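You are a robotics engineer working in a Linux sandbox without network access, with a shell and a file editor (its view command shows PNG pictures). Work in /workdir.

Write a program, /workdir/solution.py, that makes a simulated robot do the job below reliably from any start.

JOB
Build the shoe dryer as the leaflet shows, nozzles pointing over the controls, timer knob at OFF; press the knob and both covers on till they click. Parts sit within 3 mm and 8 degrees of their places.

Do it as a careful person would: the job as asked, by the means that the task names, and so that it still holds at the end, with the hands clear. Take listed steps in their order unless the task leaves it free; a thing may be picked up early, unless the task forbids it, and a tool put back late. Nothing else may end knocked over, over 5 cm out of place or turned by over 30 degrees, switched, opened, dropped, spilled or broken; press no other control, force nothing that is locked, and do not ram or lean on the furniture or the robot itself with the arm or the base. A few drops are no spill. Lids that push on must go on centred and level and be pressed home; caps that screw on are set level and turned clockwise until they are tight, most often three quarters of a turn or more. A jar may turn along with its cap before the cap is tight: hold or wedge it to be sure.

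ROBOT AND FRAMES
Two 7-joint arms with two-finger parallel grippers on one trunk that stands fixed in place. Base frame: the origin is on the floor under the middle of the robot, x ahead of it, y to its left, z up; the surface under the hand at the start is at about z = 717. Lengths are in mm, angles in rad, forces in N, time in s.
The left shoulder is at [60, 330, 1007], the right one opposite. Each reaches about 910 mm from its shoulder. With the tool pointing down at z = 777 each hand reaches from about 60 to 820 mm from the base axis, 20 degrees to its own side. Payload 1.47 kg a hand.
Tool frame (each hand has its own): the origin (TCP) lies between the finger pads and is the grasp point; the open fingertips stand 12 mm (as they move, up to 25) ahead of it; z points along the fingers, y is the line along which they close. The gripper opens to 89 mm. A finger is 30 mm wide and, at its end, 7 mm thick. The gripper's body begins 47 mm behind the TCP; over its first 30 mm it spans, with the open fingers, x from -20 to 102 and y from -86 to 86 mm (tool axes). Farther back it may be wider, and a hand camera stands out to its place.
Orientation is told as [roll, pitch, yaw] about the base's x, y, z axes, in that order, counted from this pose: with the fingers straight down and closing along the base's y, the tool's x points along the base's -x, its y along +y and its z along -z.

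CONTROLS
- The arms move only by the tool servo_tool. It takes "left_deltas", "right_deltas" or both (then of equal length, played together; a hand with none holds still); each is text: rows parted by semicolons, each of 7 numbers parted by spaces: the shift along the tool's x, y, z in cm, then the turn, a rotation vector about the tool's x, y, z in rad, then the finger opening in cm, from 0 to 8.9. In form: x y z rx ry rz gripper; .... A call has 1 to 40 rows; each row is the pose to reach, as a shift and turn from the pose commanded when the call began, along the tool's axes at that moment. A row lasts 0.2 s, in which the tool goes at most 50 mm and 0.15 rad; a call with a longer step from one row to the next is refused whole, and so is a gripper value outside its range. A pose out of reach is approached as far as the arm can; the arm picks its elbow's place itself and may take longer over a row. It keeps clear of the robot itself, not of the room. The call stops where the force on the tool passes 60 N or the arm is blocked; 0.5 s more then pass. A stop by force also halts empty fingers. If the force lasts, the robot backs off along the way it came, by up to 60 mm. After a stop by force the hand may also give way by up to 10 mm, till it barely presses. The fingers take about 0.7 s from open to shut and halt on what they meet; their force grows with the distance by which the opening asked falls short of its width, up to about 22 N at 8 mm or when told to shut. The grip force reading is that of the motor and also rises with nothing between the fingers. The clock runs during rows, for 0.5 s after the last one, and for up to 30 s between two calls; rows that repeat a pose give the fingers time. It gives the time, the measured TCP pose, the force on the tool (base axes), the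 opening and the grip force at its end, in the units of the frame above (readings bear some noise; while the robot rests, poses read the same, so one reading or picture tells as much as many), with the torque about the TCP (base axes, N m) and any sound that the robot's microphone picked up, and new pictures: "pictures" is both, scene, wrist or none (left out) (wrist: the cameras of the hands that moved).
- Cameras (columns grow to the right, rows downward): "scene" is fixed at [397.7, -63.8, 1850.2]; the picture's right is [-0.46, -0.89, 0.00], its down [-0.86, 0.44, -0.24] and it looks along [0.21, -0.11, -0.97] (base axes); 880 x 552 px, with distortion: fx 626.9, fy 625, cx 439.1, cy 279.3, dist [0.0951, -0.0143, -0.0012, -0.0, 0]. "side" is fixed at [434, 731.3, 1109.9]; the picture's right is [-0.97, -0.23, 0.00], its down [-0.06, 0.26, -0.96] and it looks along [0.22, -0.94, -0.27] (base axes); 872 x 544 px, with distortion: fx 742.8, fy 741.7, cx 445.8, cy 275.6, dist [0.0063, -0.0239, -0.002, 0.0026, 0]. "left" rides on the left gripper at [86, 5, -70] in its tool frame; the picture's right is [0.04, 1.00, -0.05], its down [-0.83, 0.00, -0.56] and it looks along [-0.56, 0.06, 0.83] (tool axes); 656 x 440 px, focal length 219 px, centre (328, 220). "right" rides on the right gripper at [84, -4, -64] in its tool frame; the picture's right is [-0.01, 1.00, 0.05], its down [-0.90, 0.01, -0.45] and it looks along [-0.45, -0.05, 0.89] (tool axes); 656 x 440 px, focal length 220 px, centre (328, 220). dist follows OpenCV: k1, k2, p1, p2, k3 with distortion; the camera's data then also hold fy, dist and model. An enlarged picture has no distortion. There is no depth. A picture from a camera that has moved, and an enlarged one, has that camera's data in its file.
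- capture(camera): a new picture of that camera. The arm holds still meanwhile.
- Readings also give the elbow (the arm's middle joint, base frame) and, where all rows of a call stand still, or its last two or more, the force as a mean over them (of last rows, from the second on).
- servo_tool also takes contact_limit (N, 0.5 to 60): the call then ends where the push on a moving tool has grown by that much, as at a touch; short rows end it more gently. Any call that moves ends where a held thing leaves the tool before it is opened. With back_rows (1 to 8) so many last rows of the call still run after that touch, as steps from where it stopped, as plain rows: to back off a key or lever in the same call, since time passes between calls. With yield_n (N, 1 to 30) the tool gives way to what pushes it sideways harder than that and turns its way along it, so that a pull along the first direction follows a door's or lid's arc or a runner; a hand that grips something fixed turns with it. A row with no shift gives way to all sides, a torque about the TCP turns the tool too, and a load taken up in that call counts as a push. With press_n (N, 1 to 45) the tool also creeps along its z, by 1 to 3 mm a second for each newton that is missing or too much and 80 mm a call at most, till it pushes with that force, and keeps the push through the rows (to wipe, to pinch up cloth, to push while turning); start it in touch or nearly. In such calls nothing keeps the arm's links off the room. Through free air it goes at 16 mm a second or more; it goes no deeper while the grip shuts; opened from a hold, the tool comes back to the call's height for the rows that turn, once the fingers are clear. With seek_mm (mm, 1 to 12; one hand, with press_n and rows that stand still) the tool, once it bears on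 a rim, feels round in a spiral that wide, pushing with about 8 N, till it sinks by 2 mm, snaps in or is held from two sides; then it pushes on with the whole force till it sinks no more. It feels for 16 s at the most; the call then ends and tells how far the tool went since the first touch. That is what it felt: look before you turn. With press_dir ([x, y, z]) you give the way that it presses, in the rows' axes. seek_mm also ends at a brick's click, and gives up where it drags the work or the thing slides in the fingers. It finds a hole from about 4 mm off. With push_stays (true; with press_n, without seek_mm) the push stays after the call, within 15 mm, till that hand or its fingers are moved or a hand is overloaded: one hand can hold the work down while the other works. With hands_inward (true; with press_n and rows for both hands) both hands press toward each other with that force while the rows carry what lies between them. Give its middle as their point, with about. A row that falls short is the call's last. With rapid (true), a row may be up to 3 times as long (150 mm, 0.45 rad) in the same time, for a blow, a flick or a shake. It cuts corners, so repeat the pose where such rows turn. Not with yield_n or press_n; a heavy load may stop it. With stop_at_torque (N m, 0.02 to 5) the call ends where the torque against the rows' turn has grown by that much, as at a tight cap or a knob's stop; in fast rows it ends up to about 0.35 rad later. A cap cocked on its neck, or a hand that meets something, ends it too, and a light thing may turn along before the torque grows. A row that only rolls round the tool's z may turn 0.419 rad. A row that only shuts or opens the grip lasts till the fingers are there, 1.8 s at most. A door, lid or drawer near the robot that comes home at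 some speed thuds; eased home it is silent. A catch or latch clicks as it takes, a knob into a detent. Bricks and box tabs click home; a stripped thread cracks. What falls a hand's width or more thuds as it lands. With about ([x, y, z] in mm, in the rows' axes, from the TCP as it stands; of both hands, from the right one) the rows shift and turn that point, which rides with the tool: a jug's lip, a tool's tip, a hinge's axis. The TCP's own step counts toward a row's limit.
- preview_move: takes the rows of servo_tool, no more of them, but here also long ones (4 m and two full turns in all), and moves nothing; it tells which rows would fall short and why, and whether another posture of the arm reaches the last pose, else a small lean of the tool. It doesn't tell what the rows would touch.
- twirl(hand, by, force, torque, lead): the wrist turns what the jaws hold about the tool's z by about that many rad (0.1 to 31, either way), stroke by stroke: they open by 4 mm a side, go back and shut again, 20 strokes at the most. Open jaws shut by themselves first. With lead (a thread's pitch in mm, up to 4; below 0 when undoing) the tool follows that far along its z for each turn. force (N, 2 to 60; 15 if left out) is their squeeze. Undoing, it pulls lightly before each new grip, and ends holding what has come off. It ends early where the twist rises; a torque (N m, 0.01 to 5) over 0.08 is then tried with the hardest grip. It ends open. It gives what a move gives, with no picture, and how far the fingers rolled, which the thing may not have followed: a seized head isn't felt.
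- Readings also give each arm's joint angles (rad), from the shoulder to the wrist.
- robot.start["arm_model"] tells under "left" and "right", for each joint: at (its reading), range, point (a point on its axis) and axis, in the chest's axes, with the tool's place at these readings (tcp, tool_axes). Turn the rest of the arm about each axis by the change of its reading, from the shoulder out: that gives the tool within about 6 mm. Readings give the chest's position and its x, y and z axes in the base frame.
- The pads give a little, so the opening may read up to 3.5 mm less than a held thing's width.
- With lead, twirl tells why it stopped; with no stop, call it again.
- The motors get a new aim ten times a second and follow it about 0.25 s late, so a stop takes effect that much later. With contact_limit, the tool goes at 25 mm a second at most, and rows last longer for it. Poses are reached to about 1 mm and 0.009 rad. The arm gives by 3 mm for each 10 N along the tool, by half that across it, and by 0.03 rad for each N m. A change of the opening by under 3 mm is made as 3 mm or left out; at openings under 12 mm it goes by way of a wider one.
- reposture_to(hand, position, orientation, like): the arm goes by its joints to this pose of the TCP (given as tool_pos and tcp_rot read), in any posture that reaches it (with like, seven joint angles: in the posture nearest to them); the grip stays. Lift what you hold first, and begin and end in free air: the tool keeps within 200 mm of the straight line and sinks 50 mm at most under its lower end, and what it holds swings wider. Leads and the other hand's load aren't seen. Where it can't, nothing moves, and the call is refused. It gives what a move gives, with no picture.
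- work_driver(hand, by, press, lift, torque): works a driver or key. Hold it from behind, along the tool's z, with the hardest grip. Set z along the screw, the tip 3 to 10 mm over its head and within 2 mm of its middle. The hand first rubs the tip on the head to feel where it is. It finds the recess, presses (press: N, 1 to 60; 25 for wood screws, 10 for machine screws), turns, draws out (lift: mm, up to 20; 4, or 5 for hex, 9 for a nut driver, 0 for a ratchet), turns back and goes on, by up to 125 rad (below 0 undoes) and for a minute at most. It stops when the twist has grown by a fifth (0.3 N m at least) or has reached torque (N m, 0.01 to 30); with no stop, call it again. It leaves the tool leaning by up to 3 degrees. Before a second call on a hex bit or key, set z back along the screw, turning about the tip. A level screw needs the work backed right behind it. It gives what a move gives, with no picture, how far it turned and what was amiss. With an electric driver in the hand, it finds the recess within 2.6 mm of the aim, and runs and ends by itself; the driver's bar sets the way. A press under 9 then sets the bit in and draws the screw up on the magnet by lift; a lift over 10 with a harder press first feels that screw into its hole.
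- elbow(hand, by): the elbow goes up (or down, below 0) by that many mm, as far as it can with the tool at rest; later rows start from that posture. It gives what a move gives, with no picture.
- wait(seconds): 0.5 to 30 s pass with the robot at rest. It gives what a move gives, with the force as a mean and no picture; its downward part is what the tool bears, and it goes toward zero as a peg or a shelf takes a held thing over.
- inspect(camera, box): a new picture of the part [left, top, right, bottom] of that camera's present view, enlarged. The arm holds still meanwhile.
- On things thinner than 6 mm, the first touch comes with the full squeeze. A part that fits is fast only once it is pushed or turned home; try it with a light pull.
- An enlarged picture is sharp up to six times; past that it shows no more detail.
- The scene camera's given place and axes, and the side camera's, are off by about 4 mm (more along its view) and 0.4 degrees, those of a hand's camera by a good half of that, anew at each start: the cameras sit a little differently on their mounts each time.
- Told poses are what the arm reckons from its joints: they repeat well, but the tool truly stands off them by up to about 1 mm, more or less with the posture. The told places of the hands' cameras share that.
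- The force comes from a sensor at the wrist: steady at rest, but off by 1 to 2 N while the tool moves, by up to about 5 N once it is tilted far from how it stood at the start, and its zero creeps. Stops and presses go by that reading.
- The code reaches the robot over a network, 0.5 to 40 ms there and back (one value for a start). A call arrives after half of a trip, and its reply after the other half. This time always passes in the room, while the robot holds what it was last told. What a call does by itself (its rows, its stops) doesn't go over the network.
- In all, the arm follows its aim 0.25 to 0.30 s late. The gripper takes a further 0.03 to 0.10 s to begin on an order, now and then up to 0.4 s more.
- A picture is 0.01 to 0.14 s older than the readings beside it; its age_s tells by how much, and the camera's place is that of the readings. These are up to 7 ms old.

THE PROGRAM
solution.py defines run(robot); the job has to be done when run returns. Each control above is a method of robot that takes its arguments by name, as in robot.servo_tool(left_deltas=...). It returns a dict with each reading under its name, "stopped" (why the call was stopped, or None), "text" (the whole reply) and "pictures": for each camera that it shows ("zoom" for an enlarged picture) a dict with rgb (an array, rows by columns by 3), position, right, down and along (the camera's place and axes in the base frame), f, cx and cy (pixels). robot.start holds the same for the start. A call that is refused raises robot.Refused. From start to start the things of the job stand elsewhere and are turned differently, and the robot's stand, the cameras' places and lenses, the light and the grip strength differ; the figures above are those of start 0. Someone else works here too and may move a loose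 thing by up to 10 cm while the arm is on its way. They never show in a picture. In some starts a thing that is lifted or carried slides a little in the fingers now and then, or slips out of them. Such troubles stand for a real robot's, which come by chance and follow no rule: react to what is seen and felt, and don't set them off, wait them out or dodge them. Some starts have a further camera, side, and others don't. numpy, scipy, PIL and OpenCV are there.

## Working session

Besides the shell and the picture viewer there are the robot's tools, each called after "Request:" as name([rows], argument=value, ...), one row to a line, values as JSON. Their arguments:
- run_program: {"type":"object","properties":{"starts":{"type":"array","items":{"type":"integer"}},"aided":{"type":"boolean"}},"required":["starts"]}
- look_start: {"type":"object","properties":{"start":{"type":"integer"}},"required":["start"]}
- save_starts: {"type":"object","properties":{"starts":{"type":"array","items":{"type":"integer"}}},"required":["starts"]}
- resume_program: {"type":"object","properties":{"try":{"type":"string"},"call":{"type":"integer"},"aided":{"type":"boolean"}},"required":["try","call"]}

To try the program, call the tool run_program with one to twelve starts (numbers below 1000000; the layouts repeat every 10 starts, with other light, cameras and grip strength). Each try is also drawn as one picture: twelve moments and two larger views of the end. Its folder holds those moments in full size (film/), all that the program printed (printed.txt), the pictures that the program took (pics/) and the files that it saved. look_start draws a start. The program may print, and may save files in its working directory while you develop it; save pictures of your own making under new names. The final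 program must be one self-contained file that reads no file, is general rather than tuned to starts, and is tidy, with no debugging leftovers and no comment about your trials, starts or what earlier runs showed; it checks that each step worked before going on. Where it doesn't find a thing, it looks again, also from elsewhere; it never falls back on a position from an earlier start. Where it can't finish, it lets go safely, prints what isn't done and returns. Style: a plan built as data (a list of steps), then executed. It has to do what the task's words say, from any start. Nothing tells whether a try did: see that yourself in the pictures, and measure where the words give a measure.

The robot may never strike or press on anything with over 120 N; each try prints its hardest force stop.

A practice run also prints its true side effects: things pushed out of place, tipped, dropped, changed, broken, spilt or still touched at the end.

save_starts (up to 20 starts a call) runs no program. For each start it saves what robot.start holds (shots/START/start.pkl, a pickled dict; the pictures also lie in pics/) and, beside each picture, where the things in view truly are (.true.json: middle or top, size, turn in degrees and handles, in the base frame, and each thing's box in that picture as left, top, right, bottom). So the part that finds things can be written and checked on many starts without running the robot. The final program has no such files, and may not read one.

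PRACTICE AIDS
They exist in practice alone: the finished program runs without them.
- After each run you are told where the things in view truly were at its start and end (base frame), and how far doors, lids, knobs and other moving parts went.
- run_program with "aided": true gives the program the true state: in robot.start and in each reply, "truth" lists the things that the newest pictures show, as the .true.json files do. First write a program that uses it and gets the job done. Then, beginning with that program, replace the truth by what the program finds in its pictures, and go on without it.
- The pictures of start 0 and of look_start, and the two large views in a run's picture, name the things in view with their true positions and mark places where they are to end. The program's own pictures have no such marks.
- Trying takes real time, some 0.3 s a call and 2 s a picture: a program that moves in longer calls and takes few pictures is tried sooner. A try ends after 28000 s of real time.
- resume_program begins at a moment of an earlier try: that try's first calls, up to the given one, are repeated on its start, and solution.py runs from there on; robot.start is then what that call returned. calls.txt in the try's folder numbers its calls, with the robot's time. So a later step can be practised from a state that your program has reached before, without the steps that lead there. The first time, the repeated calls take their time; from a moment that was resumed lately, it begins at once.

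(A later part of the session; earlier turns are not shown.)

```bash
cd /workdir && cat src/k_eyes.py
```

```text
# ======================================================================================
# Keeping track of where things are
# ======================================================================================

TOLD_TABLE_HEIGHT = 717.0
CONTENTS = {"nozzle": 4, "drip cup": 4, "air filter": 1, "fan wheel": 1, "intake cover": 1, "long tube": 2,
            "short tube": 2, "cedar cover": 1, "cedar block": 1, "timer knob": 1, "holder": 4, "peg": 4}
SIGHT, HIGH_SIGHT = unit([-0.5, 0, 1]), unit([-0.25, 0, 1])     # lines of sight in the tool frame


class Eyes:
    """Takes the pictures, and keeps the bench true to them."""

    def __init__(self, robot, arms):
        self.robot, self.arms = robot, arms
        self.correction, self.palette = np.eye(4), None
        self.handled = []       # the corners of parts as they were taken or let go since the last review
        self.overview = Photo(take_picture(robot, "scene", None))
        self.bench = Bench(arms, find_board(self.overview, TOLD_TABLE_HEIGHT + BOARD_THICKNESS))

    def from_scene(self, region):
        picture = mosaic(self.robot, "scene", self.overview, region.corners(), 3)
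        return Photo(picture, self.correction, palette=self.palette)

    def region(self, centre, half):
        return Slab(pose([*centre[:2], self.bench.board.z], self.bench.board.pose[:3, :3]), np.ones(2) * half)

    @property
    def everywhere(self):
        return Slab(self.bench.board.pose, self.bench.board.half + [180, 120])

    def go_and_see(self, arm, target, distances, bonus, sight=SIGHT):
        room = Room(self.bench, arm)
        for T in itertools.islice(room.viewpoints(target, distances, sight, 0, bonus), 5):
            if room.route(arm.aim, T, 0):
                travel(self.bench, arm, T, 0)
                return True
        return False

    def go_near(self, thing):
        """Brings a hand's camera close to the thing, and gives that arm."""
        for arm in sorted(self.arms, key=lambda a: length(a.shoulder - thing.middle)):
            if self.go_and_see(arm, thing.middle, [170, 210, 260], lambda sights, _: -sights[:, 2]):
                return arm
        raise Trouble(f"no hand can get a look at the {thing.kind.name}")

    # ---- the first look round

    def survey(self):
        """Measures the base, the cameras and the kit's scale; finds the parts and what stands round them."""
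        bench, shape = self.bench, Shape(*base_form(), spacing=2.5)
        guess = find_base(self.overview, bench.board, shape)
        views, rounds = [], []
        for arm in self.arms:
            views += [(arm.side, photo) for photo in self.views_of_base(arm, guess[:3, 3])]
            rounds += [(arm.side, photos) for photos in self.views_round_board(arm)]
        rest(bench, self.arms)
        self.overview = Photo(take_picture(self.robot, "scene", None))
        whole = self.from_scene(self.everywhere)
        views += [(side, photos[0]) for side, photos in rounds] + [("scene", whole.crop(apply(guess, shape.corners), 50))]
        sightings = [(camera, photo, locate_base(photo, shape, guess)) for camera, photo in views]
        log('sightings', [(c[0], round(float(f.support), 2)) for c, _, f in sightings])  #DEV
        sightings = [sighting for sighting in sightings if sighting[2].support > 0.72 or sighting[0] == "scene"]
        if len(sightings) < 3:
            raise Trouble("the hands' cameras do not show the base")
        base_pose, scale, corrections = calibrate(sightings, guess)

        self.correction = corrections["scene"]
        for photo in (self.overview, whole):
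            photo.correct(self.correction)
        for side, photo in views + [(side, photo) for side, photos in rounds for photo in photos]:
            photo.correct(corrections.setdefault(side, np.eye(4)))
        kinds = make_kinds(scale)
        bench.board = find_board(self.overview, base_pose[2, 3] - scale * BASE_HEIGHT)
        bench.base = Thing(kinds["base"], base_pose)
        bench.things = [bench.base] + [Thing(kinds[name]) for name, count in CONTENTS.items() for _ in range(count)]
        self.palette = whole.palette = Palette([whole], bench.deck, bench.board)
        for arm in self.arms:
            own = [photo for side, photo in views if side == arm.side] or [whole]
            arm.correction, arm.palette = corrections[arm.side], Palette(own, bench.deck, bench.board)

        points = np.vstack([np.zeros((0, 3))] + [edge_points(photos[0], photos[1:]) for _, photos in rounds])
        bench.note_leaflet(points)
        keep('survey', self, whole, points)  #DEV
        find_missing(bench, [whole], self.everywhere, bench.things)
        bench.note_clutter(points)
        snap('survey', [from_above(whole, self.everywhere, 0.8)], bench.bodies(), bench.bodies())  #DEV

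    def views_of_base(self, arm, target):
        turns = []

        def novelty(sights, rotations):
            apart = [np.minimum(length(rotvec(rotations @ R.T)), 1.5) + 2 * np.minimum(length(sights - R @ SIGHT), 0.6)
                     for R in turns]
            return 3 * np.min(apart, 0) if turns else 0

        while len(turns) < 3 and self.go_and_see(arm, target, [240, 280, 330, 390], novelty):
            turns.append(arm.pose[:3, :3])
            yield arm.photo()

    def views_round_board(self, arm):
        """Groups of four photos of the board's ends and of its far side, each taken a little apart."""
        board = self.bench.board
        for side, far in [(-1, 0), (0, 1), (1, 0)]:
            target = apply(board.pose, [side * (board.half[0] + 60), far * board.half[1], 110])
            wanted = unit(board.pose[:3, :3] @ [0.55 * side, 0.6, -1])
            if arm is min(self.arms, key=lambda a: length(a.shoulder - target)) and self.go_and_see(
                    arm, target, [420, 490, 570], lambda sights, _: -5 * length(sights - wanted), HIGH_SIGHT):
                first, back = arm.aim, unit((arm.shoulder - arm.aim[:3, 3]) * [1, 1, 0])
                inward = np.cross(Z, back) * np.sign(np.cross(Z, back) @ (board.pose - first)[:3, 3])
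                photos = [arm.photo()]
                for offset in (60 * back, 60 * back + 60 * inward, 15 * back + 60 * inward):
                    travel(self.bench, arm, shifted(first, offset))
                    photos.append(arm.photo())
                yield photos[2:] + photos[:2]

    # ---- from above

    def review(self):
        """With the arms at rest, looks closely at all that has changed since the last time."""
        bench = self.bench
        rest(bench, self.arms)
        self.follow_base()
        before, self.overview = self.overview, Photo(take_picture(self.robot, "scene", None), self.correction)
        change = np.log((self.overview.blurred(1.1) + 15) / (before.blurred(1.1) + 15))
        inside = outline_mask(self.overview, self.everywhere.corners())
        changed = (np.abs(change - np.median(change[inside], 0)).max(2) > 0.11) & inside
        while self.handled:
            changed |= outline_mask(self.overview, self.handled.pop())
        count, labels = cv2.connectedComponents(cv2.dilate(changed.astype(np.uint8), disc(31)))
        places = []
        for patch in (changed & (labels == label) for label in range(1, count)):
            if patch.sum() > 12:
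                points = apply(inv(bench.board.pose), self.overview.on_level(pixels_of(patch), bench.board.z))
                middle = apply(bench.board.pose, (points.min(0) + points.max(0)) / 2)
                region = self.region(middle, np.ptp(points[:, :2], axis=0) / 2 + 60)
                places.append((self.from_scene(region), region))
                for thing in bench.known():
                    if thing.kind.grips and patch[silhouette(self.overview, *thing.body)].mean() > 0.05:
                        self.check_from_above(thing, places[-1][0])
        for photo, region in places:
            find_missing(bench, [photo], region, bench.things)
            snap('review', [photo], bench.bodies(), bench.bodies())  #DEV

    def follow_base(self):
        """The base stands loose on the board. Finds it again, however far it has been pushed."""
        bench, (shape, T) = self.bench, self.bench.base.body
        level, best = spring((30, 30, 0.01), (0.01, 0.01, 10)), Fit(T, 0.0, 0.0, np.inf)
        near = [(np.zeros(3), 0)]
        far = sorted(((np.array([x, y, 0]), yaw) for x, y in itertools.product(range(-105, 106, 15), repeat=2)
                      for yaw in (0, 0.2, -0.2) if np.hypot(x, y) < 115), key=lambda push: length(push[0]) + 200 * abs(push[1]))
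        for margin, pushes in ((25, near), (140, far)):
            photo = self.from_scene(Slab(T, bench.deck.half + margin))
            coarse = photo.crop(apply(T, shape.corners), margin, 1.0)
            for shift, yaw in pushes:
                fit = fit_shape(shape, shifted(T, shift) @ spin(yaw), [coarse], level, reaches=(12, 8, 5, 3))
                riders = [(thing.kind.shape, fit.pose @ inv(T) @ thing.pose) for thing in bench.known() if thing.fitted]
                best = fit_shape(shape, fit.pose, [photo], level, riders, (3, 2, 1.5, 1)) if fit.support > 0.3 else fit
                if best.support > 0.65:
                    log('  base', best.support, (best.pose - T)[:3, 3], np.degrees(gap(best.pose, T)[1]))  #DEV
                    if np.dot(gap(best.pose, T), (1, 100)) > 1.2:
                        bench.move_base(best.pose)
                    return
        raise Trouble("the base is not in sight")

    def check_from_above(self, thing, photo):
        fit = fit_at_rest(self.bench, thing.kind, thing.pose, [photo], (thing,))
        log('  review', thing.kind.name, thing.fitted, fit.support, fit.seen, (fit.pose - thing.pose)[:3, 3])  #DEV
        if fit.seen < 3 * thing.kind.shape.radius:
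            return
        if fit.support < (0.3 if thing.fitted else 0.55):
            thing.pose, thing.fitted = None, False
        elif not thing.fitted and np.dot(gap(fit.pose, thing.pose), (1, 20)) > 3:
            thing.pose, thing.support = fit.pose, fit.support
        elif length(apply(fit.pose, thing.kind.shape.middle) - thing.middle) > 3:
            thing.fitted = False

    def search_for(self, things):
        """Looks all over for things whose place is not known: from above, then with the hands' cameras."""
        bench = self.bench
        rest(bench, self.arms)
        find_missing(bench, [self.from_scene(self.everywhere)], self.everywhere, things)
        for along, across in itertools.product((-1, -0.5, 0, 0.5, 1), (-0.6, 0.6)):
            if any(thing.pose is not None for thing in things):
                break
            target = apply(bench.board.pose, [*bench.board.half * (along, across), 20])
            arm = min(self.arms, key=lambda a: length(a.shoulder - target))
            region = self.region(target, 150)
            if self.go_and_see(arm, target, [300, 360, 420], lambda sights, _: -4 * sights[:, 2], HIGH_SIGHT):
                find_missing(bench, [arm.photo(region.corners())], region, things)
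        bench.phantoms.clear()

    # ---- from the hand

    def look_closely(self, arm, thing):
        """Brings the pose of a loose thing up to date from the hand's camera."""
        bench, kind, middle = self.bench, thing.kind, thing.middle
        photos = [arm.photo(thing.corners, 30)]
        fit = fit_part(kind, thing.pose, photos, bench.bodies((thing,)), rest_spring(lift=2, tilt=5))
        log('  close', kind.name, fit.support, fit.seen, fit.doubt, (fit.pose - thing.pose)[:3, 3], show(fit.pose), snap('close', photos, [(kind.shape, fit.pose)], bench.bodies((thing,))), vs_truth(arm, kind, fit.pose))  #DEV
        thing.pose = None
        if fit.support < 0.75:
            find_missing(bench, photos, self.region(middle, 50 + 2 * kind.shape.radius), [thing])
        if fit.support > 0.55 and (thing.pose is None or fit.support > thing.support - 0.03):
            thing.pose, thing.support = fit.pose, fit.support
        if thing.pose is None:
            bench.phantoms.append((kind, middle))
            raise Trouble(f"the {kind.name} is not where it was seen")

    def look_in_hand(self, arm, more_photos=()):
        """Brings the pose of what the hand holds up to date."""
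        thing = arm.load
        photos, others = [arm.photo(thing.corners, 12), *more_photos], self.bench.bodies((thing,))
        pads, axes = apply(arm.pose, Z * (fingertips(arm.opening) - 6)), arm.pose[:3, :3]
        stiffness = spring((3, 1, 3), (2, 6, 2), axes)
        best = fit_part(thing.kind, thing.pose, photos, others, stiffness, (3, 2, 1.5, 1, 0.7))
        slips = [(0 * Y, 0 * Y, 0.88)] + [(Y * size, 0 * Y, 0.88) for size in (0.1, -0.1)]
        slips += [(0 * Y, way * size, 0.8) for size in (6, -6) for way in (Z, X)]
        slips += [(way * size, 0 * Y, 0.72) for size in (0.22, -0.22, 0.45, -0.45) for way in (Y, X)]
        for turn, shift, good_enough in slips:
            if best.support < good_enough:
                start = shifted(turned(thing.pose, axes @ turn, pads), axes @ shift)
                fit = fit_part(thing.kind, start, photos, others, stiffness / 9, (6, 4, 3, 2, 1.5, 1, 0.7))
                best = fit if fit.support > best.support + 0.02 else best
        log('  in hand', thing.kind.name, best.support, best.seen, best.doubt, (best.pose - thing.pose)[:3, 3] @ axes, np.degrees(rotvec(best.pose[:3, :3] @ thing.pose[:3, :3].T) @ axes), snap('hand', photos[:1], [(thing.kind.shape, best.pose)], others), vs_truth(arm, thing.kind, best.pose))  #DEV
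        if best.support > 0.4:
            thing.pose = best.pose
            arm.hold(thing)

    def seat_as_seen(self, arm, spot):
        """The spot's pose as this hand's camera shows it now, and the photos."""
        if spot.host is None:
            return spot.pose, []
        photos = [arm.photo(spot.pose[None, :3, 3] + Z * spot.depth, 50), arm.photo()]
        for give, reaches in [(1.5, (3, 2, 1.5, 1, 0.7)), (8, (9, 6, 4, 3, 2, 1.5, 1, 0.7))]:
            fit = fit_shape(*spot.host.body, photos, spring((give, give, 1), (0.4, 0.4, 0.7 * give)),
                            self.bench.bodies((spot.host,)), reaches)
            if fit.support > 0.75:
                break
        seat = fit.pose @ inv(spot.host.pose) @ spot.pose
        log('  seat', spot.host.kind.name, fit.support, fit.seen, fit.doubt, (seat - spot.pose)[:3, 3], np.degrees(rotvec(seat[:3, :3] @ spot.pose[:3, :3].T)), snap('seat', photos[:1], [(spot.host.kind.shape, fit.pose)], self.bench.bodies((spot.host,))))  #DEV
        if fit.support < 0.45 and fit.seen > 60:
            raise Trouble(f"the {spot.host.kind.name} is not where it was seen")
        return seat, photos

    def misfit(self, arm, thing, spot):
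        """How a part that was let go lies off its seat: aside, above, and in its angle."""
        seat, photos = self.seat_as_seen(arm, spot)
        seat, others = shifted(seat, -Z * spot.short), self.bench.bodies((thing,))
        photos[1] = arm.photo(thing.corners, 15)
        fit = max((fit_part(thing.kind, T, photos, others, spring((0.7, 0.7, 5), (2, 2, 6)), (3, 2, 1.5, 1, 0.7))
                   for T in (seat, thing.pose)), key=lambda fit: fit.support)
        off = inv(seat) @ fit.pose
        turn = rotvec(off[:3, :3]) * [1, 1, thing.kind.turns == 1 or not thing.kind.is_round]
        shift = (fit.pose - seat)[:3, 3]
        log('  misfit', thing.kind.name, fit.support, fit.seen, shift, np.degrees(turn), snap('fitted', photos[1:], [(thing.kind.shape, fit.pose)], others), vs_truth(arm, thing.kind, fit.pose))  #DEV
        if fit.support < 0.35 and fit.seen > 60:
            thing.pose = None
            raise Trouble(f"the {thing.kind.name} is not in its seat")
        thing.pose = spot.end @ off
        return length(shift[:2]), shift[2], length(turn)
```

```bash
cd /workdir && cat src/l_work.py src/z_dev.py
```

```text
# ======================================================================================
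# The work
# ======================================================================================

MOST_TURNS, MOST_FAILURES = 90, 10


class Worker:
    """Takes parts, puts them in place, and checks each of these acts."""

    def __init__(self, eyes, steps):
        self.eyes, self.bench, self.steps = eyes, eyes.bench, steps

    def advance(self, due):
        """Does one thing toward one of these steps."""
        options = []
        for step in due:
            things = [thing for thing in self.bench.loose() if thing.kind.name == step.part]
            if all(thing.pose is None for thing in things):
                self.eyes.search_for(things)
            goals = goals_for(step, self.steps, self.bench.base, things[0].kind)
            things = [thing for thing in things if thing.pose is not None]
            for thing, goal in itertools.product(things, goals):
                distance, angle = gap(thing.pose, goal.end)
                if distance < 0.5 * step.depth + 2 and angle < 0.2 and thing.checks < 2 + step.clicks:
                    return self.finish(self.eyes.go_near(thing), thing, goal)
            options.append(actions_for(self.bench, things, goals))
        action = next(filter(None, itertools.chain(map(next, options), *options)), None)
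        if action is None:
            raise Trouble(f"no {due[0].part} can be found and taken")
        return self.draw_nearer(action) if isinstance(action, Touch) else self.put(self.take(action))

    def take(self, move):
        """Picks the thing up. Gives the move as it stands after the looks from close by."""
        bench, thing = self.bench, move.thing
        for _ in range(4):
            tell_move(move)  #DEV
            self.eyes.handled.append(thing.corners)
            travel(bench, move.arm, thing.pose @ move.grasp @ pose(-Z * STAND_OFF), move.openings[0])
            self.eyes.look_closely(move.arm, thing)
            move = self.replan(move)
            distance, angle = gap(move.arm.pose, thing.pose @ move.grasp @ pose(-Z * STAND_OFF))
            if distance < 12 and angle < 0.2:
                break
        else:
            raise Trouble(f"the {thing.kind.name} does not look the same twice")
        tell_move(move)  #DEV
        arm, goal = move.arm, thing.pose @ move.grasp
        arm.glide(goal @ pose(-Z * (STAND_OFF - 10)), 15, move.openings[0])
        if arm.glide(goal @ inv(arm.pose) @ arm.aim, 4, contact_limit=5):
            if gap(arm.pose, goal)[0] > 3:
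                thing.failed_grasps.append(goal)
                raise Trouble(f"the fingers met something on their way to the {thing.kind.name}")
            arm.glide(shifted(arm.aim, Z))
        arm.set_opening(move.width - 10)
        if arm.opening < arm.asked_opening + 3:
            thing.failed_grasps.append(goal)
            raise Trouble(f"the fingers missed the {thing.kind.name}")
        thing.pose = arm.pose @ inv(move.grasp)
        arm.hold(thing)
        if arm.glide(shifted(arm.aim, Z * move.source.rise), 5, contact_limit=20):
            thing.failed_grasps.append(goal)
            self.let_go(arm, move.openings[0])
            raise Trouble(f"the {thing.kind.name} is caught")
        self.eyes.look_in_hand(arm)
        distance, angle = gap(inv(arm.load_pose), move.grasp)
        return self.replan(move) if distance > 3 or angle > 0.08 else move

    def replan(self, move):
        new = best_move(self.bench, [move.thing], move.goals)
        if new is None:
            raise Trouble(f"the {move.thing.kind.name} cannot be put in place as it lies")
        return new

    def put(self, move):
        arm, thing, spot = move.arm, move.thing, move.target
        travel(self.bench, arm, shifted(spot.pose, Z * spot.rise) @ inv(arm.load_pose))
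        arm.clicked = False
        for attempt in range(3):
            seat, photos = self.eyes.seat_as_seen(arm, spot)
            self.eyes.look_in_hand(arm, photos[:1])
            if self.lower(arm, seat, spot, feel=attempt > 0):
                break
            arm.glide(shifted(arm.pose, Z * (seat[2, 3] + spot.rise - thing.pose[2, 3])), 5, contact_limit=25)
        else:
            thing.failed_grasps.append(arm.pose)
            raise Trouble(f"the {thing.kind.name} does not go into its seat")
        self.let_go(arm, move.openings[1])
        thing.failed_grasps, thing.checks, thing.clicked = [], 0, arm.clicked
        if spot.step:
            self.finish(arm, thing, spot)

    def lower(self, arm, seat, spot, feel):
        """Lowers the load onto or into its seat. Tells whether it is far enough in to be let go."""
        def height():
            return arm.load.pose[2, 3] - seat[2, 3]

        arm.settle_at(shifted(seat, Z * (spot.depth + 4)) @ inv(arm.load_pose))
        beyond = 0 if spot.short else 1.5
        if spot.host is None:
            arm.glide(shifted(arm.aim, -Z * (height() + beyond)), 1.5, contact_limit=3)
            return height() < 5
        for _ in range(5):
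            before = height()
            arm.glide(shifted(arm.aim, -Z * (before + beyond)), 2, contact_limit=6)
            log('  lowered', before, height())  #DEV
            stuck = before - height() < 0.7
            if stuck and feel and height() > spot.depth - 4:
                feel = False
                arm.push_down(10, seek_mm=4)
                log('  sought', height())  #DEV
            elif stuck or height() < 2.5:
                break
        return height() < (2.5 if spot.short else np.clip(0.45 * spot.depth, 2, 7))

    def let_go(self, arm, opening):
        self.eyes.handled += [arm.load.corners] if arm.load else []
        arm.load = None
        if length(arm.force) > 5:
            arm.follow([arm.pose])
        arm.set_opening(max(opening, arm.opening + 4))
        arm.glide(arm.aim @ pose(-Z * STAND_OFF), 10)

    def finish(self, arm, thing, spot):
        """Checks a part in its seat, and presses it home where it has to click or stands proud."""
        name, step = thing.kind.name, spot.step
        thing.checks += 1
        aside, above, angle = self.eyes.misfit(arm, thing, spot)
        if aside > 4 or angle > 0.15:
            thing.checks += 2
            raise Trouble(f"the {name} sits askew")
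        if above > 1.8 or aside > 1.8 or (step.clicks and not thing.clicked):
            arm = self.press(thing, step.clicks)
            aside, above, angle = self.eyes.misfit(arm, thing, spot)
        if aside > 2.5 or above > 2.2 or angle > 0.11:
            raise Trouble(f"the {name} is not home")
        if step.clicks and not thing.clicked and (thing.checks < 2 or above > 1):
            raise Trouble(f"the {name} has not clicked")
        log('FITTED', name, thing.clicked)  #DEV
        thing.pose, thing.fitted, thing.checks, step.thing = spot.end, True, 0, thing

    def set_tips_on(self, touch):
        travel(self.bench, touch.arm, shifted(touch.pose, Z * 20), 0)
        touch.arm.clicked = False
        touch.arm.glide(shifted(touch.pose, -Z * 12), 2.5, contact_limit=3)

    def press(self, thing, till_it_clicks):
        """Presses on the thing with shut fingers. Gives the arm that did it."""
        touch = touch_on(self.bench, thing)
        if touch is None:
            raise Trouble(f"the fingers cannot get on top of the {thing.kind.name}")
        arm = touch.arm
        self.set_tips_on(touch)
        for force in (16, 26, 33, 39, 45) if till_it_clicks else (10 * thing.checks,):
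            if arm.push_down(force, slant=0.2 if thing.checks % 2 else 0.1) or arm.clicked:
                break
        arm.glide(shifted(touch.pose, Z * 5), 12)
        arm.glide(shifted(touch.pose, Z * 25) @ pose(-Z * 20), 12)
        thing.clicked |= arm.clicked
        return arm

    def draw_nearer(self, touch):
        arm = touch.arm
        self.set_tips_on(touch)
        arm.push_down(4, stroke(arm.aim, shifted(arm.aim, 70 * unit((arm.shoulder - touch.thing.middle) * [1, 1, 0])), 5))
        arm.glide(shifted(arm.aim, Z * 40), 10)
        touch.thing.pose = None

    def free_hands(self):
        """Sets down what a hand holds, and draws the hands back from the work."""
        for arm in self.bench.arms:
            if arm.load:
                with contextlib.suppress(Trouble):
                    if move := best_move(self.bench, [arm.load], stations_for(self.bench, arm.load, True)):
                        self.put(move)
            with contextlib.suppress(Trouble):
                if arm.load:
                    arm.glide(shifted(arm.aim, -Z * self.bench.above_floor(arm.load.corners).min()), 4, contact_limit=4)
            if gap(arm.pose, arm.home)[0] > 15 and (arm.load or Room(self.bench, arm).freedom(arm.pose[None], arm.opening)[0] < 6):
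                self.let_go(arm, arm.opening + 10)


def execute(worker, steps):
    """Works through the steps in the leaflet's order; a step that has come undone is done again."""
    failures = 0
    for turn in range(MOST_TURNS):
        checkpoint(worker, turn)  #DEV
        due = [step for step in steps if not step.done]
        if not due or failures == MOST_FAILURES:
            return
        for act in (lambda: worker.advance([step for step in due if step.picture == due[0].picture]), worker.eyes.review):
            try:
                act()
            except (Trouble, worker.eyes.robot.Refused) as trouble:
                print(f"Trying anew: {trouble}.")
                log('TROUBLE', trouble)  #DEV
                failures += 1
                worker.free_hands()
        if sum(not step.done for step in steps) < len(due):
            failures = 0


def run(robot):
    robot = Counting(robot)  #DEV
    if resumed(robot): return  #DEV
    steps = leaflet_steps()
    try:
        arms = [Arm(robot, side) for side in HANDS]
        for arm in arms:
            arm.go_home_first()
        eyes = Eyes(robot, arms)
        eyes.survey()
        execute(Worker(eyes, steps), steps)
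    except Trouble as trouble:
        print(f"Giving up: {trouble}.")
    left = [step.part for step in steps if not step.done]
    print(f"Not fitted: {', '.join(left)}." if left else "The shoe dryer is built.")


import pickle, time, os, sys
np.set_printoptions(precision=2, suppress=True, linewidth=220)
T0 = time.time()
LOGFILE = 'log.txt'
def log(*a):
    line = '%4d ' % (time.time() - T0) + ' '.join('%.2f' % v if isinstance(v, (float, np.floating)) else str(v) for v in a)
    if LOGFILE is None: print(line)
    else:
        with open(LOGFILE, 'a') as f: print(line, file=f)
def log_move(arm, batch, options, reply):
    E = inv(batch[-1]) @ arm.pose
    extra = [l for l in reply['text'].splitlines() if not l.startswith(('left_', 'right_', 'chest', 'time', 'stopped', 'left joints', 'right joints', 'truth'))]
    log('   #%s' % getattr(arm.robot, '_n', '?'), 't=%.0f' % reply['time'], arm.side[0], len(batch), {k: (np.round(v, 2).tolist()) for k, v in options.items()} or '', 'at', arm.pose[:3, 3].round(1), 'err', (arm.pose[:3, 3] - batch[-1][:3, 3]).round(1), '%.3f' % gap(batch[-1], arm.pose)[1],
        'o', arm.opening, 'F', arm.force, 'elb %d' % length(arm.posture(arm.pose[None])['elbow'][0] - arm.elbow), reply['stopped'] or '', extra or '')
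def pk(picture):
    p = dict(picture); p['rgb'] = cv2.imencode('.png', p['rgb'])[1]; return p
def show(T):
    return '%s yaw %.1f tilt %.1f' % (T[:3, 3].round(1), np.degrees(heading(T[:, 0])), np.degrees(np.arccos(np.clip(T[2, 2], -1, 1))))
def draw(ph, items, scale=1, others=()):
    im = cv2.resize(ph.rgb[..., ::-1], None, fx=scale, fy=scale, interpolation=cv2.INTER_AREA).copy()
    for shape, T in items:
        idx, tr = ph.lines_of(shape, T, others)
        for q, t in zip((ph.project(apply(T, shape.points[idx])) + 0.5) * scale - 0.5, tr):
            cv2.circle(im, tuple(np.round(q * 16).astype(int)), 12, (0, 255, 0) if t > 0.5 else (0, 255, 255), -1, cv2.LINE_AA, 4)
    return im
NSNAP = [0]
def snap(name, photos, items, others=()):
    if LOGFILE is None: return
    os.makedirs('ov', exist_ok=True)
    for ph in photos:
        NSNAP[0] += 1
        cv2.imwrite('ov/%03d_%s.jpg' % (NSNAP[0], name.replace(' ', '_')), draw(ph, items, 1, others))
    return NSNAP[0]

import gzip, json
def cfg():
    try: return json.load(open('/workdir/dev/cfg.json'))
    except Exception: return {}
class Counting:
    def __init__(s, r): s._r, s._n, s.start, s.Refused, s.truth = r, 0, r.start, r.Refused, None
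    def __getattr__(s, name):
        f = getattr(s._r, name)
        def call(**k):
            s._n += 1; reply = f(**k)
            if reply.get('truth') is not None: s.truth = reply['truth']
            return reply
        return call
class Pk(pickle.Pickler):
    def persistent_id(s, o):
        if isinstance(o, Counting): return ('robot',)
        if isinstance(o, Kind): return ('kind', o.name, float(o.scale))
        if isinstance(o, type) and globals().get(o.__name__) is o and o.__module__ == Pk.__module__: return ('class', o.__name__)
        if isinstance(o, dict) and o and all(isinstance(k, int) for k in o) and all(isinstance(v, np.ndarray) and v.ndim == 3 for v in o.values()): return ('empty',)
        if isinstance(o, np.ndarray) and o.dtype == np.uint8 and o.ndim == 3: return ('png', cv2.imencode('.png', o)[1].tobytes())
def keep(name, *what):
    if LOGFILE is None: return
    os.makedirs('ck', exist_ok=True)
    with open('ck/%s.pkl' % name, 'wb') as f: Pk(f).dump(what)
def fetch(path, robot=None):
    kinds = {}
    class U(pickle.Unpickler):
        def persistent_load(s, p):
            if p[0] == 'robot': return robot
            if p[0] == 'class': return globals()[p[1]]
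            if p[0] == 'empty': return {}
            if p[0] == 'png': return cv2.imdecode(np.frombuffer(p[1], np.uint8), 1)
            if not kinds: kinds.update(make_kinds(p[2]))
            return kinds[p[1]]
    return U(open(path, 'rb')).load()
def checkpoint(worker, turn):
    n = worker.eyes.robot._n
    log('==== turn', turn, 'call', n, 'done', sum(s.done for s in worker.steps), 'missing', [t.kind.name for t in worker.bench.things if t.pose is None])
    keep('%04d' % n, worker)
    c = cfg()
    if turn >= c.get('turns', 999) or os.path.exists('/workdir/dev/STOP'): raise Trouble('dev stop')
def resumed(robot):
    if robot.start['time'] < 5: return False
    c = cfg(); robot._n = c['call']
    worker, = fetch('/workdir/runs/%s/ck/%04d.pkl' % (c['try'], c['call']), robot)
    for s, new in zip(worker.steps, leaflet_steps()): s.place, s.depth = new.place, new.depth
    worker.eyes.__dict__.setdefault("handled", [])
    for arm in worker.bench.arms: arm.clicked = False; arm.note(robot.start)
    try: (globals().get('experiment') or execute)(worker, worker.steps)
    except Trouble as t: print('end', t)
    print([s.part for s in worker.steps if not s.done])
    return True
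def tell_move(m):
    ln = lambda S: np.degrees(np.arccos(-(S.pose @ m.grasp)[2, 2].clip(-1, 1)))
    log('MOVE', m.thing.kind.name, m.arm.side, 'cost', m.cost, 'lean %d>%d' % (ln(m.source), ln(m.target)), 'w', m.width, 'open', np.round(m.openings), 'tips', apply(m.grasp, Z * fingertips(m.width)).round(1), 'from', show(m.source.pose), 'to', 'seat' if m.target.step else 'holder' if m.target.host else 'board', show(m.target.pose), 'short', m.target.short)
TRUE_NAME = {'nozzle': 'toe nozzle', 'long tube': 'long air tube', 'short tube': 'short air tube'}
def vs_truth(arm, kind, T):
    truth = getattr(arm.robot, 'truth', None) or []
    if isinstance(truth, dict): truth = truth.get('things') or [t for v in truth.values() for t in (v['things'] if isinstance(v, dict) else v)]
    mid = apply(T, kind.shape.middle)
    same = [t for t in truth if t['name'] == TRUE_NAME.get(kind.name, kind.name) and 'centre' in t]
    if not same: return ''
    t = min(same, key=lambda t: length(mid - t['centre']))
    return 'TRUE off %s yaw %s tilt %s' % ((mid - t['centre']).round(1), t.get('yaw'), t.get('tilt'))
```

```bash
cd /workdir && cat src/a_geom.py src/c_kit.py
```

```text
"""Builds the shoe dryer with two arms, from pictures and touch alone."""
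import contextlib
import copy
import functools
import itertools
import re
from dataclasses import dataclass, field

import cv2
import numpy as np
from scipy import ndimage, sparse
from scipy.optimize import least_squares
from scipy.spatial import ConvexHull, cKDTree
from scipy.spatial.transform import Rotation

# ======================================================================================
# Poses and cameras. Lengths are in mm; a pose is a 4 x 4 matrix.
# ======================================================================================

X, Y, Z = np.eye(3)
HANDS = ("left", "right")
TOOL_DOWN = np.diag([-1.0, 1.0, -1.0])


class Trouble(Exception):
    """A step did not work out."""


def unit(v):
    v = np.asarray(v, float)
    return v / np.maximum(np.linalg.norm(v, axis=-1, keepdims=True), 1e-12)


def length(v):
    return np.linalg.norm(v, axis=-1)


def rot(vector):
    return Rotation.from_rotvec(vector).as_matrix()


def rotvec(matrix):
    return Rotation.from_matrix(matrix).as_rotvec()


def pose(position=(0, 0, 0), rotation=None):
    T = np.eye(4)
    T[:3, 3] = position
    if rotation is not None:
        T[:3, :3] = rotation
    return T


def spin(angle):
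    return pose(rotation=rot(Z * angle))


def inv(T):
    return np.linalg.inv(T)


def apply(T, points):
    return np.asarray(points) @ T[:3, :3].T + T[:3, 3]


def shifted(T, by):
    T = T.copy()
    T[..., :3, 3] += by
    return T


def turned(T, vector, about):
    """T turned by a rotation vector about a point, both in T's outer frame."""
    R = rot(vector)
    return pose(about - R @ about, R) @ T


def gap(A, B):
    """Distance and angle between two poses."""
    return length(A[:3, 3] - B[:3, 3]), length(rotvec(A[:3, :3].T @ B[:3, :3]))


def heading(v):
    return np.arctan2(v[1], v[0])


def wrap(angle, period=2 * np.pi):
    return (angle + period / 2) % period - period / 2


def swing(a, b):
    """The shortest rotation vector that takes direction a to direction b."""
    axis = np.cross(a, b)
    angle = np.arctan2(length(axis), np.dot(a, b))
    if length(axis) < 1e-9:
        axis = np.cross(a, X if abs(a[0]) < 0.9 else Y)
    return unit(axis) * angle


class View:
    """A picture without distortion, and the camera that took it."""

    def __init__(self, picture, correction=None):
        rgb = np.ascontiguousarray(np.maximum(picture["rgb"], 1) * picture.get("covered", 1), dtype=np.uint8)
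        self.f = float(picture["f"])
        self.centre = np.array([picture["cx"], picture["cy"]], float) - 0.5
        if picture.get("dist") is not None:
            ideal = np.array([[self.f, 0, self.centre[0]], [0, self.f, self.centre[1]], [0, 0, 1]])
            real = ideal.copy()
            real[1, 1] = picture.get("fy", self.f)
            rgb = cv2.undistort(rgb, real, np.array(picture["dist"], float), None, ideal)
        self.rgb = rgb
        self.size = np.array(rgb.shape[1::-1])
        u, _, vt = np.linalg.svd(np.column_stack([picture["right"], picture["down"], picture["along"]]))
        self.told = pose(picture["position"], u @ vt)
        self.correct(np.eye(4) if correction is None else correction)

    def correct(self, correction):
        self.pose = self.told @ correction
        self.eye = self.pose[:3, 3]

    def local(self, points):
        return (np.asarray(points) - self.eye) @ self.pose[:3, :3]

    def project(self, points):
        p = self.local(points)
        return p[..., :2] / np.maximum(p[..., 2:], 1.0) * self.f + self.centre

    def rays(self, pixels):
        p = (np.asarray(pixels, float) - self.centre) / self.f
        return unit(np.concatenate([p, np.ones(p.shape[:-1] + (1,))], -1) @ self.pose[:3, :3].T)

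    def on_level(self, pixels, z):
        """Where the rays of these pixels meet the level plane at height z."""
        d = self.rays(pixels)
        return self.eye + d * ((z - self.eye[2]) / np.minimum(d[..., 2:], -1e-6))

    def shows(self, pixels, margin=0):
        return np.all((pixels >= margin) & (pixels <= self.size - 1 - margin), axis=-1)


# ======================================================================================
# The kit. Sizes are those of a kit of scale 1; the scale is measured on the dryer's base.
# A part's origin is the middle of its foot; the base's is the middle of its top face,
# with x along the row of spigots and y from the controls toward the spigots.
# ======================================================================================

BASE_SIZE, BASE_HEIGHT = np.array([289.1, 144.4]), 45.7
BOARD_THICKNESS = 8.0
SPIGOTS = [(k * 71.35, 35.8) for k in (-1.5, -0.5, 0.5, 1.5)]
SPIGOT_HEIGHT, HOLDER_HEIGHT = 24.1, 14.8
WELL, POCKET, SHAFT = (0.0, -36.6), (86.65, -36.55), (-86.7, -36.55)
WELL_WIDTH, WELL_DEPTH, POCKET_DEPTH = 44.4, 30.2, 9.2
CUP_FLOOR, FILTER_PLUG, NOZZLE_PLUG = 2.9, 2.6, 15.7
TUBE_LENGTH = {"short tube": 76.7, "long tube": 134.6}
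BALL = unit([v for v in itertools.product((-1, 0, 1), repeat=3) if any(v)])


def rounded(width, depth, z, corner):
    return oblong(width, depth, z, corner, per_corner=3)


def spigot(width, depth, height, x=0.0, y=0.0):
    steps = [(0, 0), (0, height - 3.4), (2.8, height)]
    return loft([oblong(width - less, depth - less, z, 0, x, y) for less, z in steps])


def lathed(profile, at=(0, 0), bored=False):
    return loft([circle(diameter, z, *at) for diameter, z in profile], bored)


def base_form():
    body = loft([oblong(*BASE_SIZE, z, 11.7, per_corner=8) for z in (-42.4, -0.1)]
                + [circle(WELL_WIDTH, z, *WELL) for z in (0, -WELL_DEPTH)])
    shaft = lathed([(5.6, 0), (5.6, 8), (3.6, 10)], SHAFT)
    spindle = lathed([(5, -WELL_DEPTH), (5, -12), (3, -10)], WELL)
    marks = [(oblong(15.3, 9.5, SPIGOT_HEIGHT + 0.1, 0, *at), -1) for at in SPIGOTS]
    marks.append((oblong(35.7, 24.1, 0, 0, *POCKET), -1))
    return [body, shaft, spindle] + [spigot(23.3, 17.4, SPIGOT_HEIGHT, *at) for at in SPIGOTS], marks


def fan_form():
    wheel = lathed([(40.5, 0), (40.5, 1.9), (13.6, 1.9), (13.6, 26), (5.4, 26), (5.4, 0)], bored=True)
    blades = [loft([apply(spin(k * np.pi / 6), oblong(11.2, 1.1, z, 0, 13.6, 3.84)) for z in (1.9, 12.5)])
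              for k in range(12)]
    return [wheel] + blades, []


def cedar_form():
    steps = [(1.4, 0), (0, 1.9), (0, 20.5), (3.5, 22.2)]
    return [loft([oblong(34.5 - less, 23 - less, z) for less, z in steps])], []


def filter_form():
    body = lathed([(41, 0), (43.5, FILTER_PLUG), (48.2, FILTER_PLUG), (48.2, 13.2), (45.8, 14.4)])
    return [body], [(circle(40.5, 14.4), 1)]


def knob_form():
    body = lathed([(6, 9), (6, 0), (30.6, 0), (30.6, 10.9), (28.9, 16.4), (27.4, 17.3)])
    return [body], [(oblong(2.6, 11.6, 17.7, 0, 0, 7.7), 1)]


def intake_form():
    body = lathed([(49, 12.5), (49, 0), (54.9, 0), (54.9, 16.3), (53.3, 17.4)])
    rings = [(circle(11.54 + 10.58 * k + 2.64 * side, 17.5), -side) for k in range(4) for side in (-1, 1)]
    return [body], rings


def lid_form():
    steps = [(35.3, 23.8, 13), (35.3, 23.8, 0), (41.3, 29.8, 0), (41.3, 29.8, 16.4), (40.2, 28.7, 17)]
    return [loft([oblong(*step) for step in steps])], [(oblong(2.4, 19.35, 17.1, 0, 6.75 * k), -1) for k in range(-2, 3)]


def cup_form():
    wall = [circle(*step) for step in [(53.9, 0), (53.9, 12.5), (48.9, 12.5), (48.9, CUP_FLOOR)]]
    hole = [oblong(24 + more, 18.2 + more, z, 0.05, per_corner=8) for more, z in [(0, CUP_FLOOR), (2.4, 0)]]
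    return [loft(wall + hole, bored=True)], []


def tube_form(height):
    steps = [(28.9, 23, 0, 2.6), (28.9, 23, height, 2.6), (24, 18.2, height, 0.05), (24, 18.2, 0, 0.05)]
    return [loft([rounded(*step) for step in steps], bored=True)], []


def nozzle_form():
    neck = [(20.5, 14.6, 0, 0.05), (23.3, 17.5, 2.9, 0.05), (23.3, 17.5, NOZZLE_PLUG, 0.05),
            (25.9, 20.2, NOZZLE_PLUG, 1), (28.9, 23.2, 18, 3.4), (28.9, 23.2, 34.5, 3.4)]
    head = [(14.8, 6, 47), (17.2, -14.2, 63.9), (17.5, -33.7, 65.6), (14, -34.2, 71.1), (12.1, -46.4, 73.8)]
    points = np.vstack([[side * x, y, z] + 1.9 * BALL for x, y, z in head for side in (1, -1)])
    slits = [(oblong(3.15, 8.2, 75.3, 0, 5.78 * k, -44.1), -1) for k in (-1.5, -0.5, 0.5, 1.5)]
    return [topped([rounded(*step) for step in neck], points)], slits


def holder_form():
    steps = [(40.3, 34.2, 0), (40.3, 34.2, HOLDER_HEIGHT), (24.1, 18.2, HOLDER_HEIGHT), (24.1, 18.2, 0)]
    return [loft([oblong(*step) for step in steps], bored=True)], []


@dataclass
class Grip:
    """Two parallel faces to pinch: the closing axis, their distance, and their extent across and in z."""
    axis: np.ndarray
    width: float
    across: tuple
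    height: tuple


@dataclass(eq=False)
class Kind:
    name: str
    colour: str
    form: tuple
    turns: int                                  # like positions in a full turn about z
    usual: list                                 # own directions that commonly point down
    unusual: list = field(default_factory=list)
    grips: list = field(default_factory=list)
    is_round: bool = False                      # gripped alike from all sides

    def scaled(self, scale):
        solids, marks = self.form
        self.scale = scale
        self.shape = Shape([(v * scale, f) for v, f in solids], [(r * scale, s) for r, s in marks],
                           spacing=2.5 if self.name == "base" else 1.6)
        self.rests = [self._rest(down) for down in self.usual + self.unusual]
        return self

    def _rest(self, down):
        """The pose, on the plane z = 0 and centred on the origin, of lying with about this side down."""
        shape, down = self.shape, unit(down)
        if abs(down).max() < 1:
            facets = ConvexHull(shape.corners - shape.weight_at).equations
            feet = -facets[:, 3:] * facets[:, :3]
            stable = facets[(feet @ facets[:, :3].T + facets[:, 3]).max(1) < 0.01, :3]
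            down = stable[np.argmax(stable @ down)]
        return self.grounded(rot(swing(down, -Z)))

    def grounded(self, rotation):
        T = pose(rotation=rotation)
        return shifted(T, -np.r_[apply(T, self.shape.middle)[:2], apply(T, self.shape.corners)[:, 2].min()])


def tube_kind(name):
    top = TUBE_LENGTH[name]
    spans = [(top - 24, top), (top - 44, top - 20), (20, 44), (0, 24)]
    grips = [grip for span in spans for grip in (Grip(X, 28.9, (-9, 9), span), Grip(Y, 23, (-12, 12), span))]
    return Kind(name, "grey", tube_form(top), 2, [-Z], [X, Y], grips)


def make_kinds(scale):
    kinds = [
        Kind("base", "white", base_form(), 1, [-Z]),
        Kind("drip cup", "blue", cup_form(), 2, [-Z], [Z, X, Y], [Grip(X, 53.9, (0, 0), (0, 12.5))], True),
        Kind("air filter", "green", filter_form(), 24, [-Z], [Z, X], [Grip(X, 48.2, (0, 0), (2.6, 13.2))], True),
        Kind("nozzle", "red", nozzle_form(), 1, [-Z, (0, -0.87, -0.5), (1, 0, -0.1), (-1, 0, -0.1)],
             [(0, 1, 0.2), (0, 0.64, 0.77)],
             [Grip(X, 38.6, (-33.7, -14.2), (64.7, 64.7)), Grip(X, 28.9, (-8, 8), (18, 34.5)),
              Grip(Y, 23.2, (-11, 11), (18, 34.5))]),
        Kind("fan wheel", "red", fan_form(), 12, [-Z], [(0.7, 0, 0.7), (1, 0, 0.1)],
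             [Grip(X, 13.6, (0, 0), (13.5, 26)), Grip(X, 40.5, (0, 0), (0, 6))], True),
        Kind("intake cover", "grey", intake_form(), 24, [-Z], [Z, X], [Grip(X, 54.9, (0, 0), (0, 16.3))], True),
        Kind("cedar cover", "grey", lid_form(), 2, [-Z], [Z, X, Y],
             [Grip(X, 41.3, (-14, 14), (0, 16.4)), Grip(Y, 29.8, (-20, 20), (0, 16.4))]),
        tube_kind("long tube"),
        tube_kind("short tube"),
        Kind("cedar block", "red", cedar_form(), 2, [-Z], [Z, X, Y],
             [Grip(X, 34.5, (-11, 11), (2, 20.5)), Grip(Y, 23, (-17, 17), (2, 20.5))]),
        Kind("timer knob", "black", knob_form(), 1, [-Z], [Z, X], [Grip(X, 30.6, (0, 0), (0, 12))], True),
        Kind("holder", "wood", holder_form(), 2, [-Z]),
        Kind("peg", "wood", ([spigot(22, 16.2, 13.5)], []), 2, [-Z]),
    ]
    return {kind.name: kind.scaled(scale) for kind in kinds}


@dataclass(eq=False)
class Thing:
    kind: Kind
    pose: np.ndarray = None     # None while its place is not known
    fitted: bool = False
    support: float = 1.0        # how well the pictures bear the pose out
    failed_grasps: list = field(default_factory=list)
    checks: int = 0             # how often it was checked in its seat since it was put there
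    clicked: bool = False

    @property
    def middle(self):
        return apply(self.pose, self.kind.shape.middle)

    @property
    def body(self):
        return self.kind.shape, self.pose

    @property
    def corners(self):
        return apply(self.pose, self.kind.shape.corners)
```

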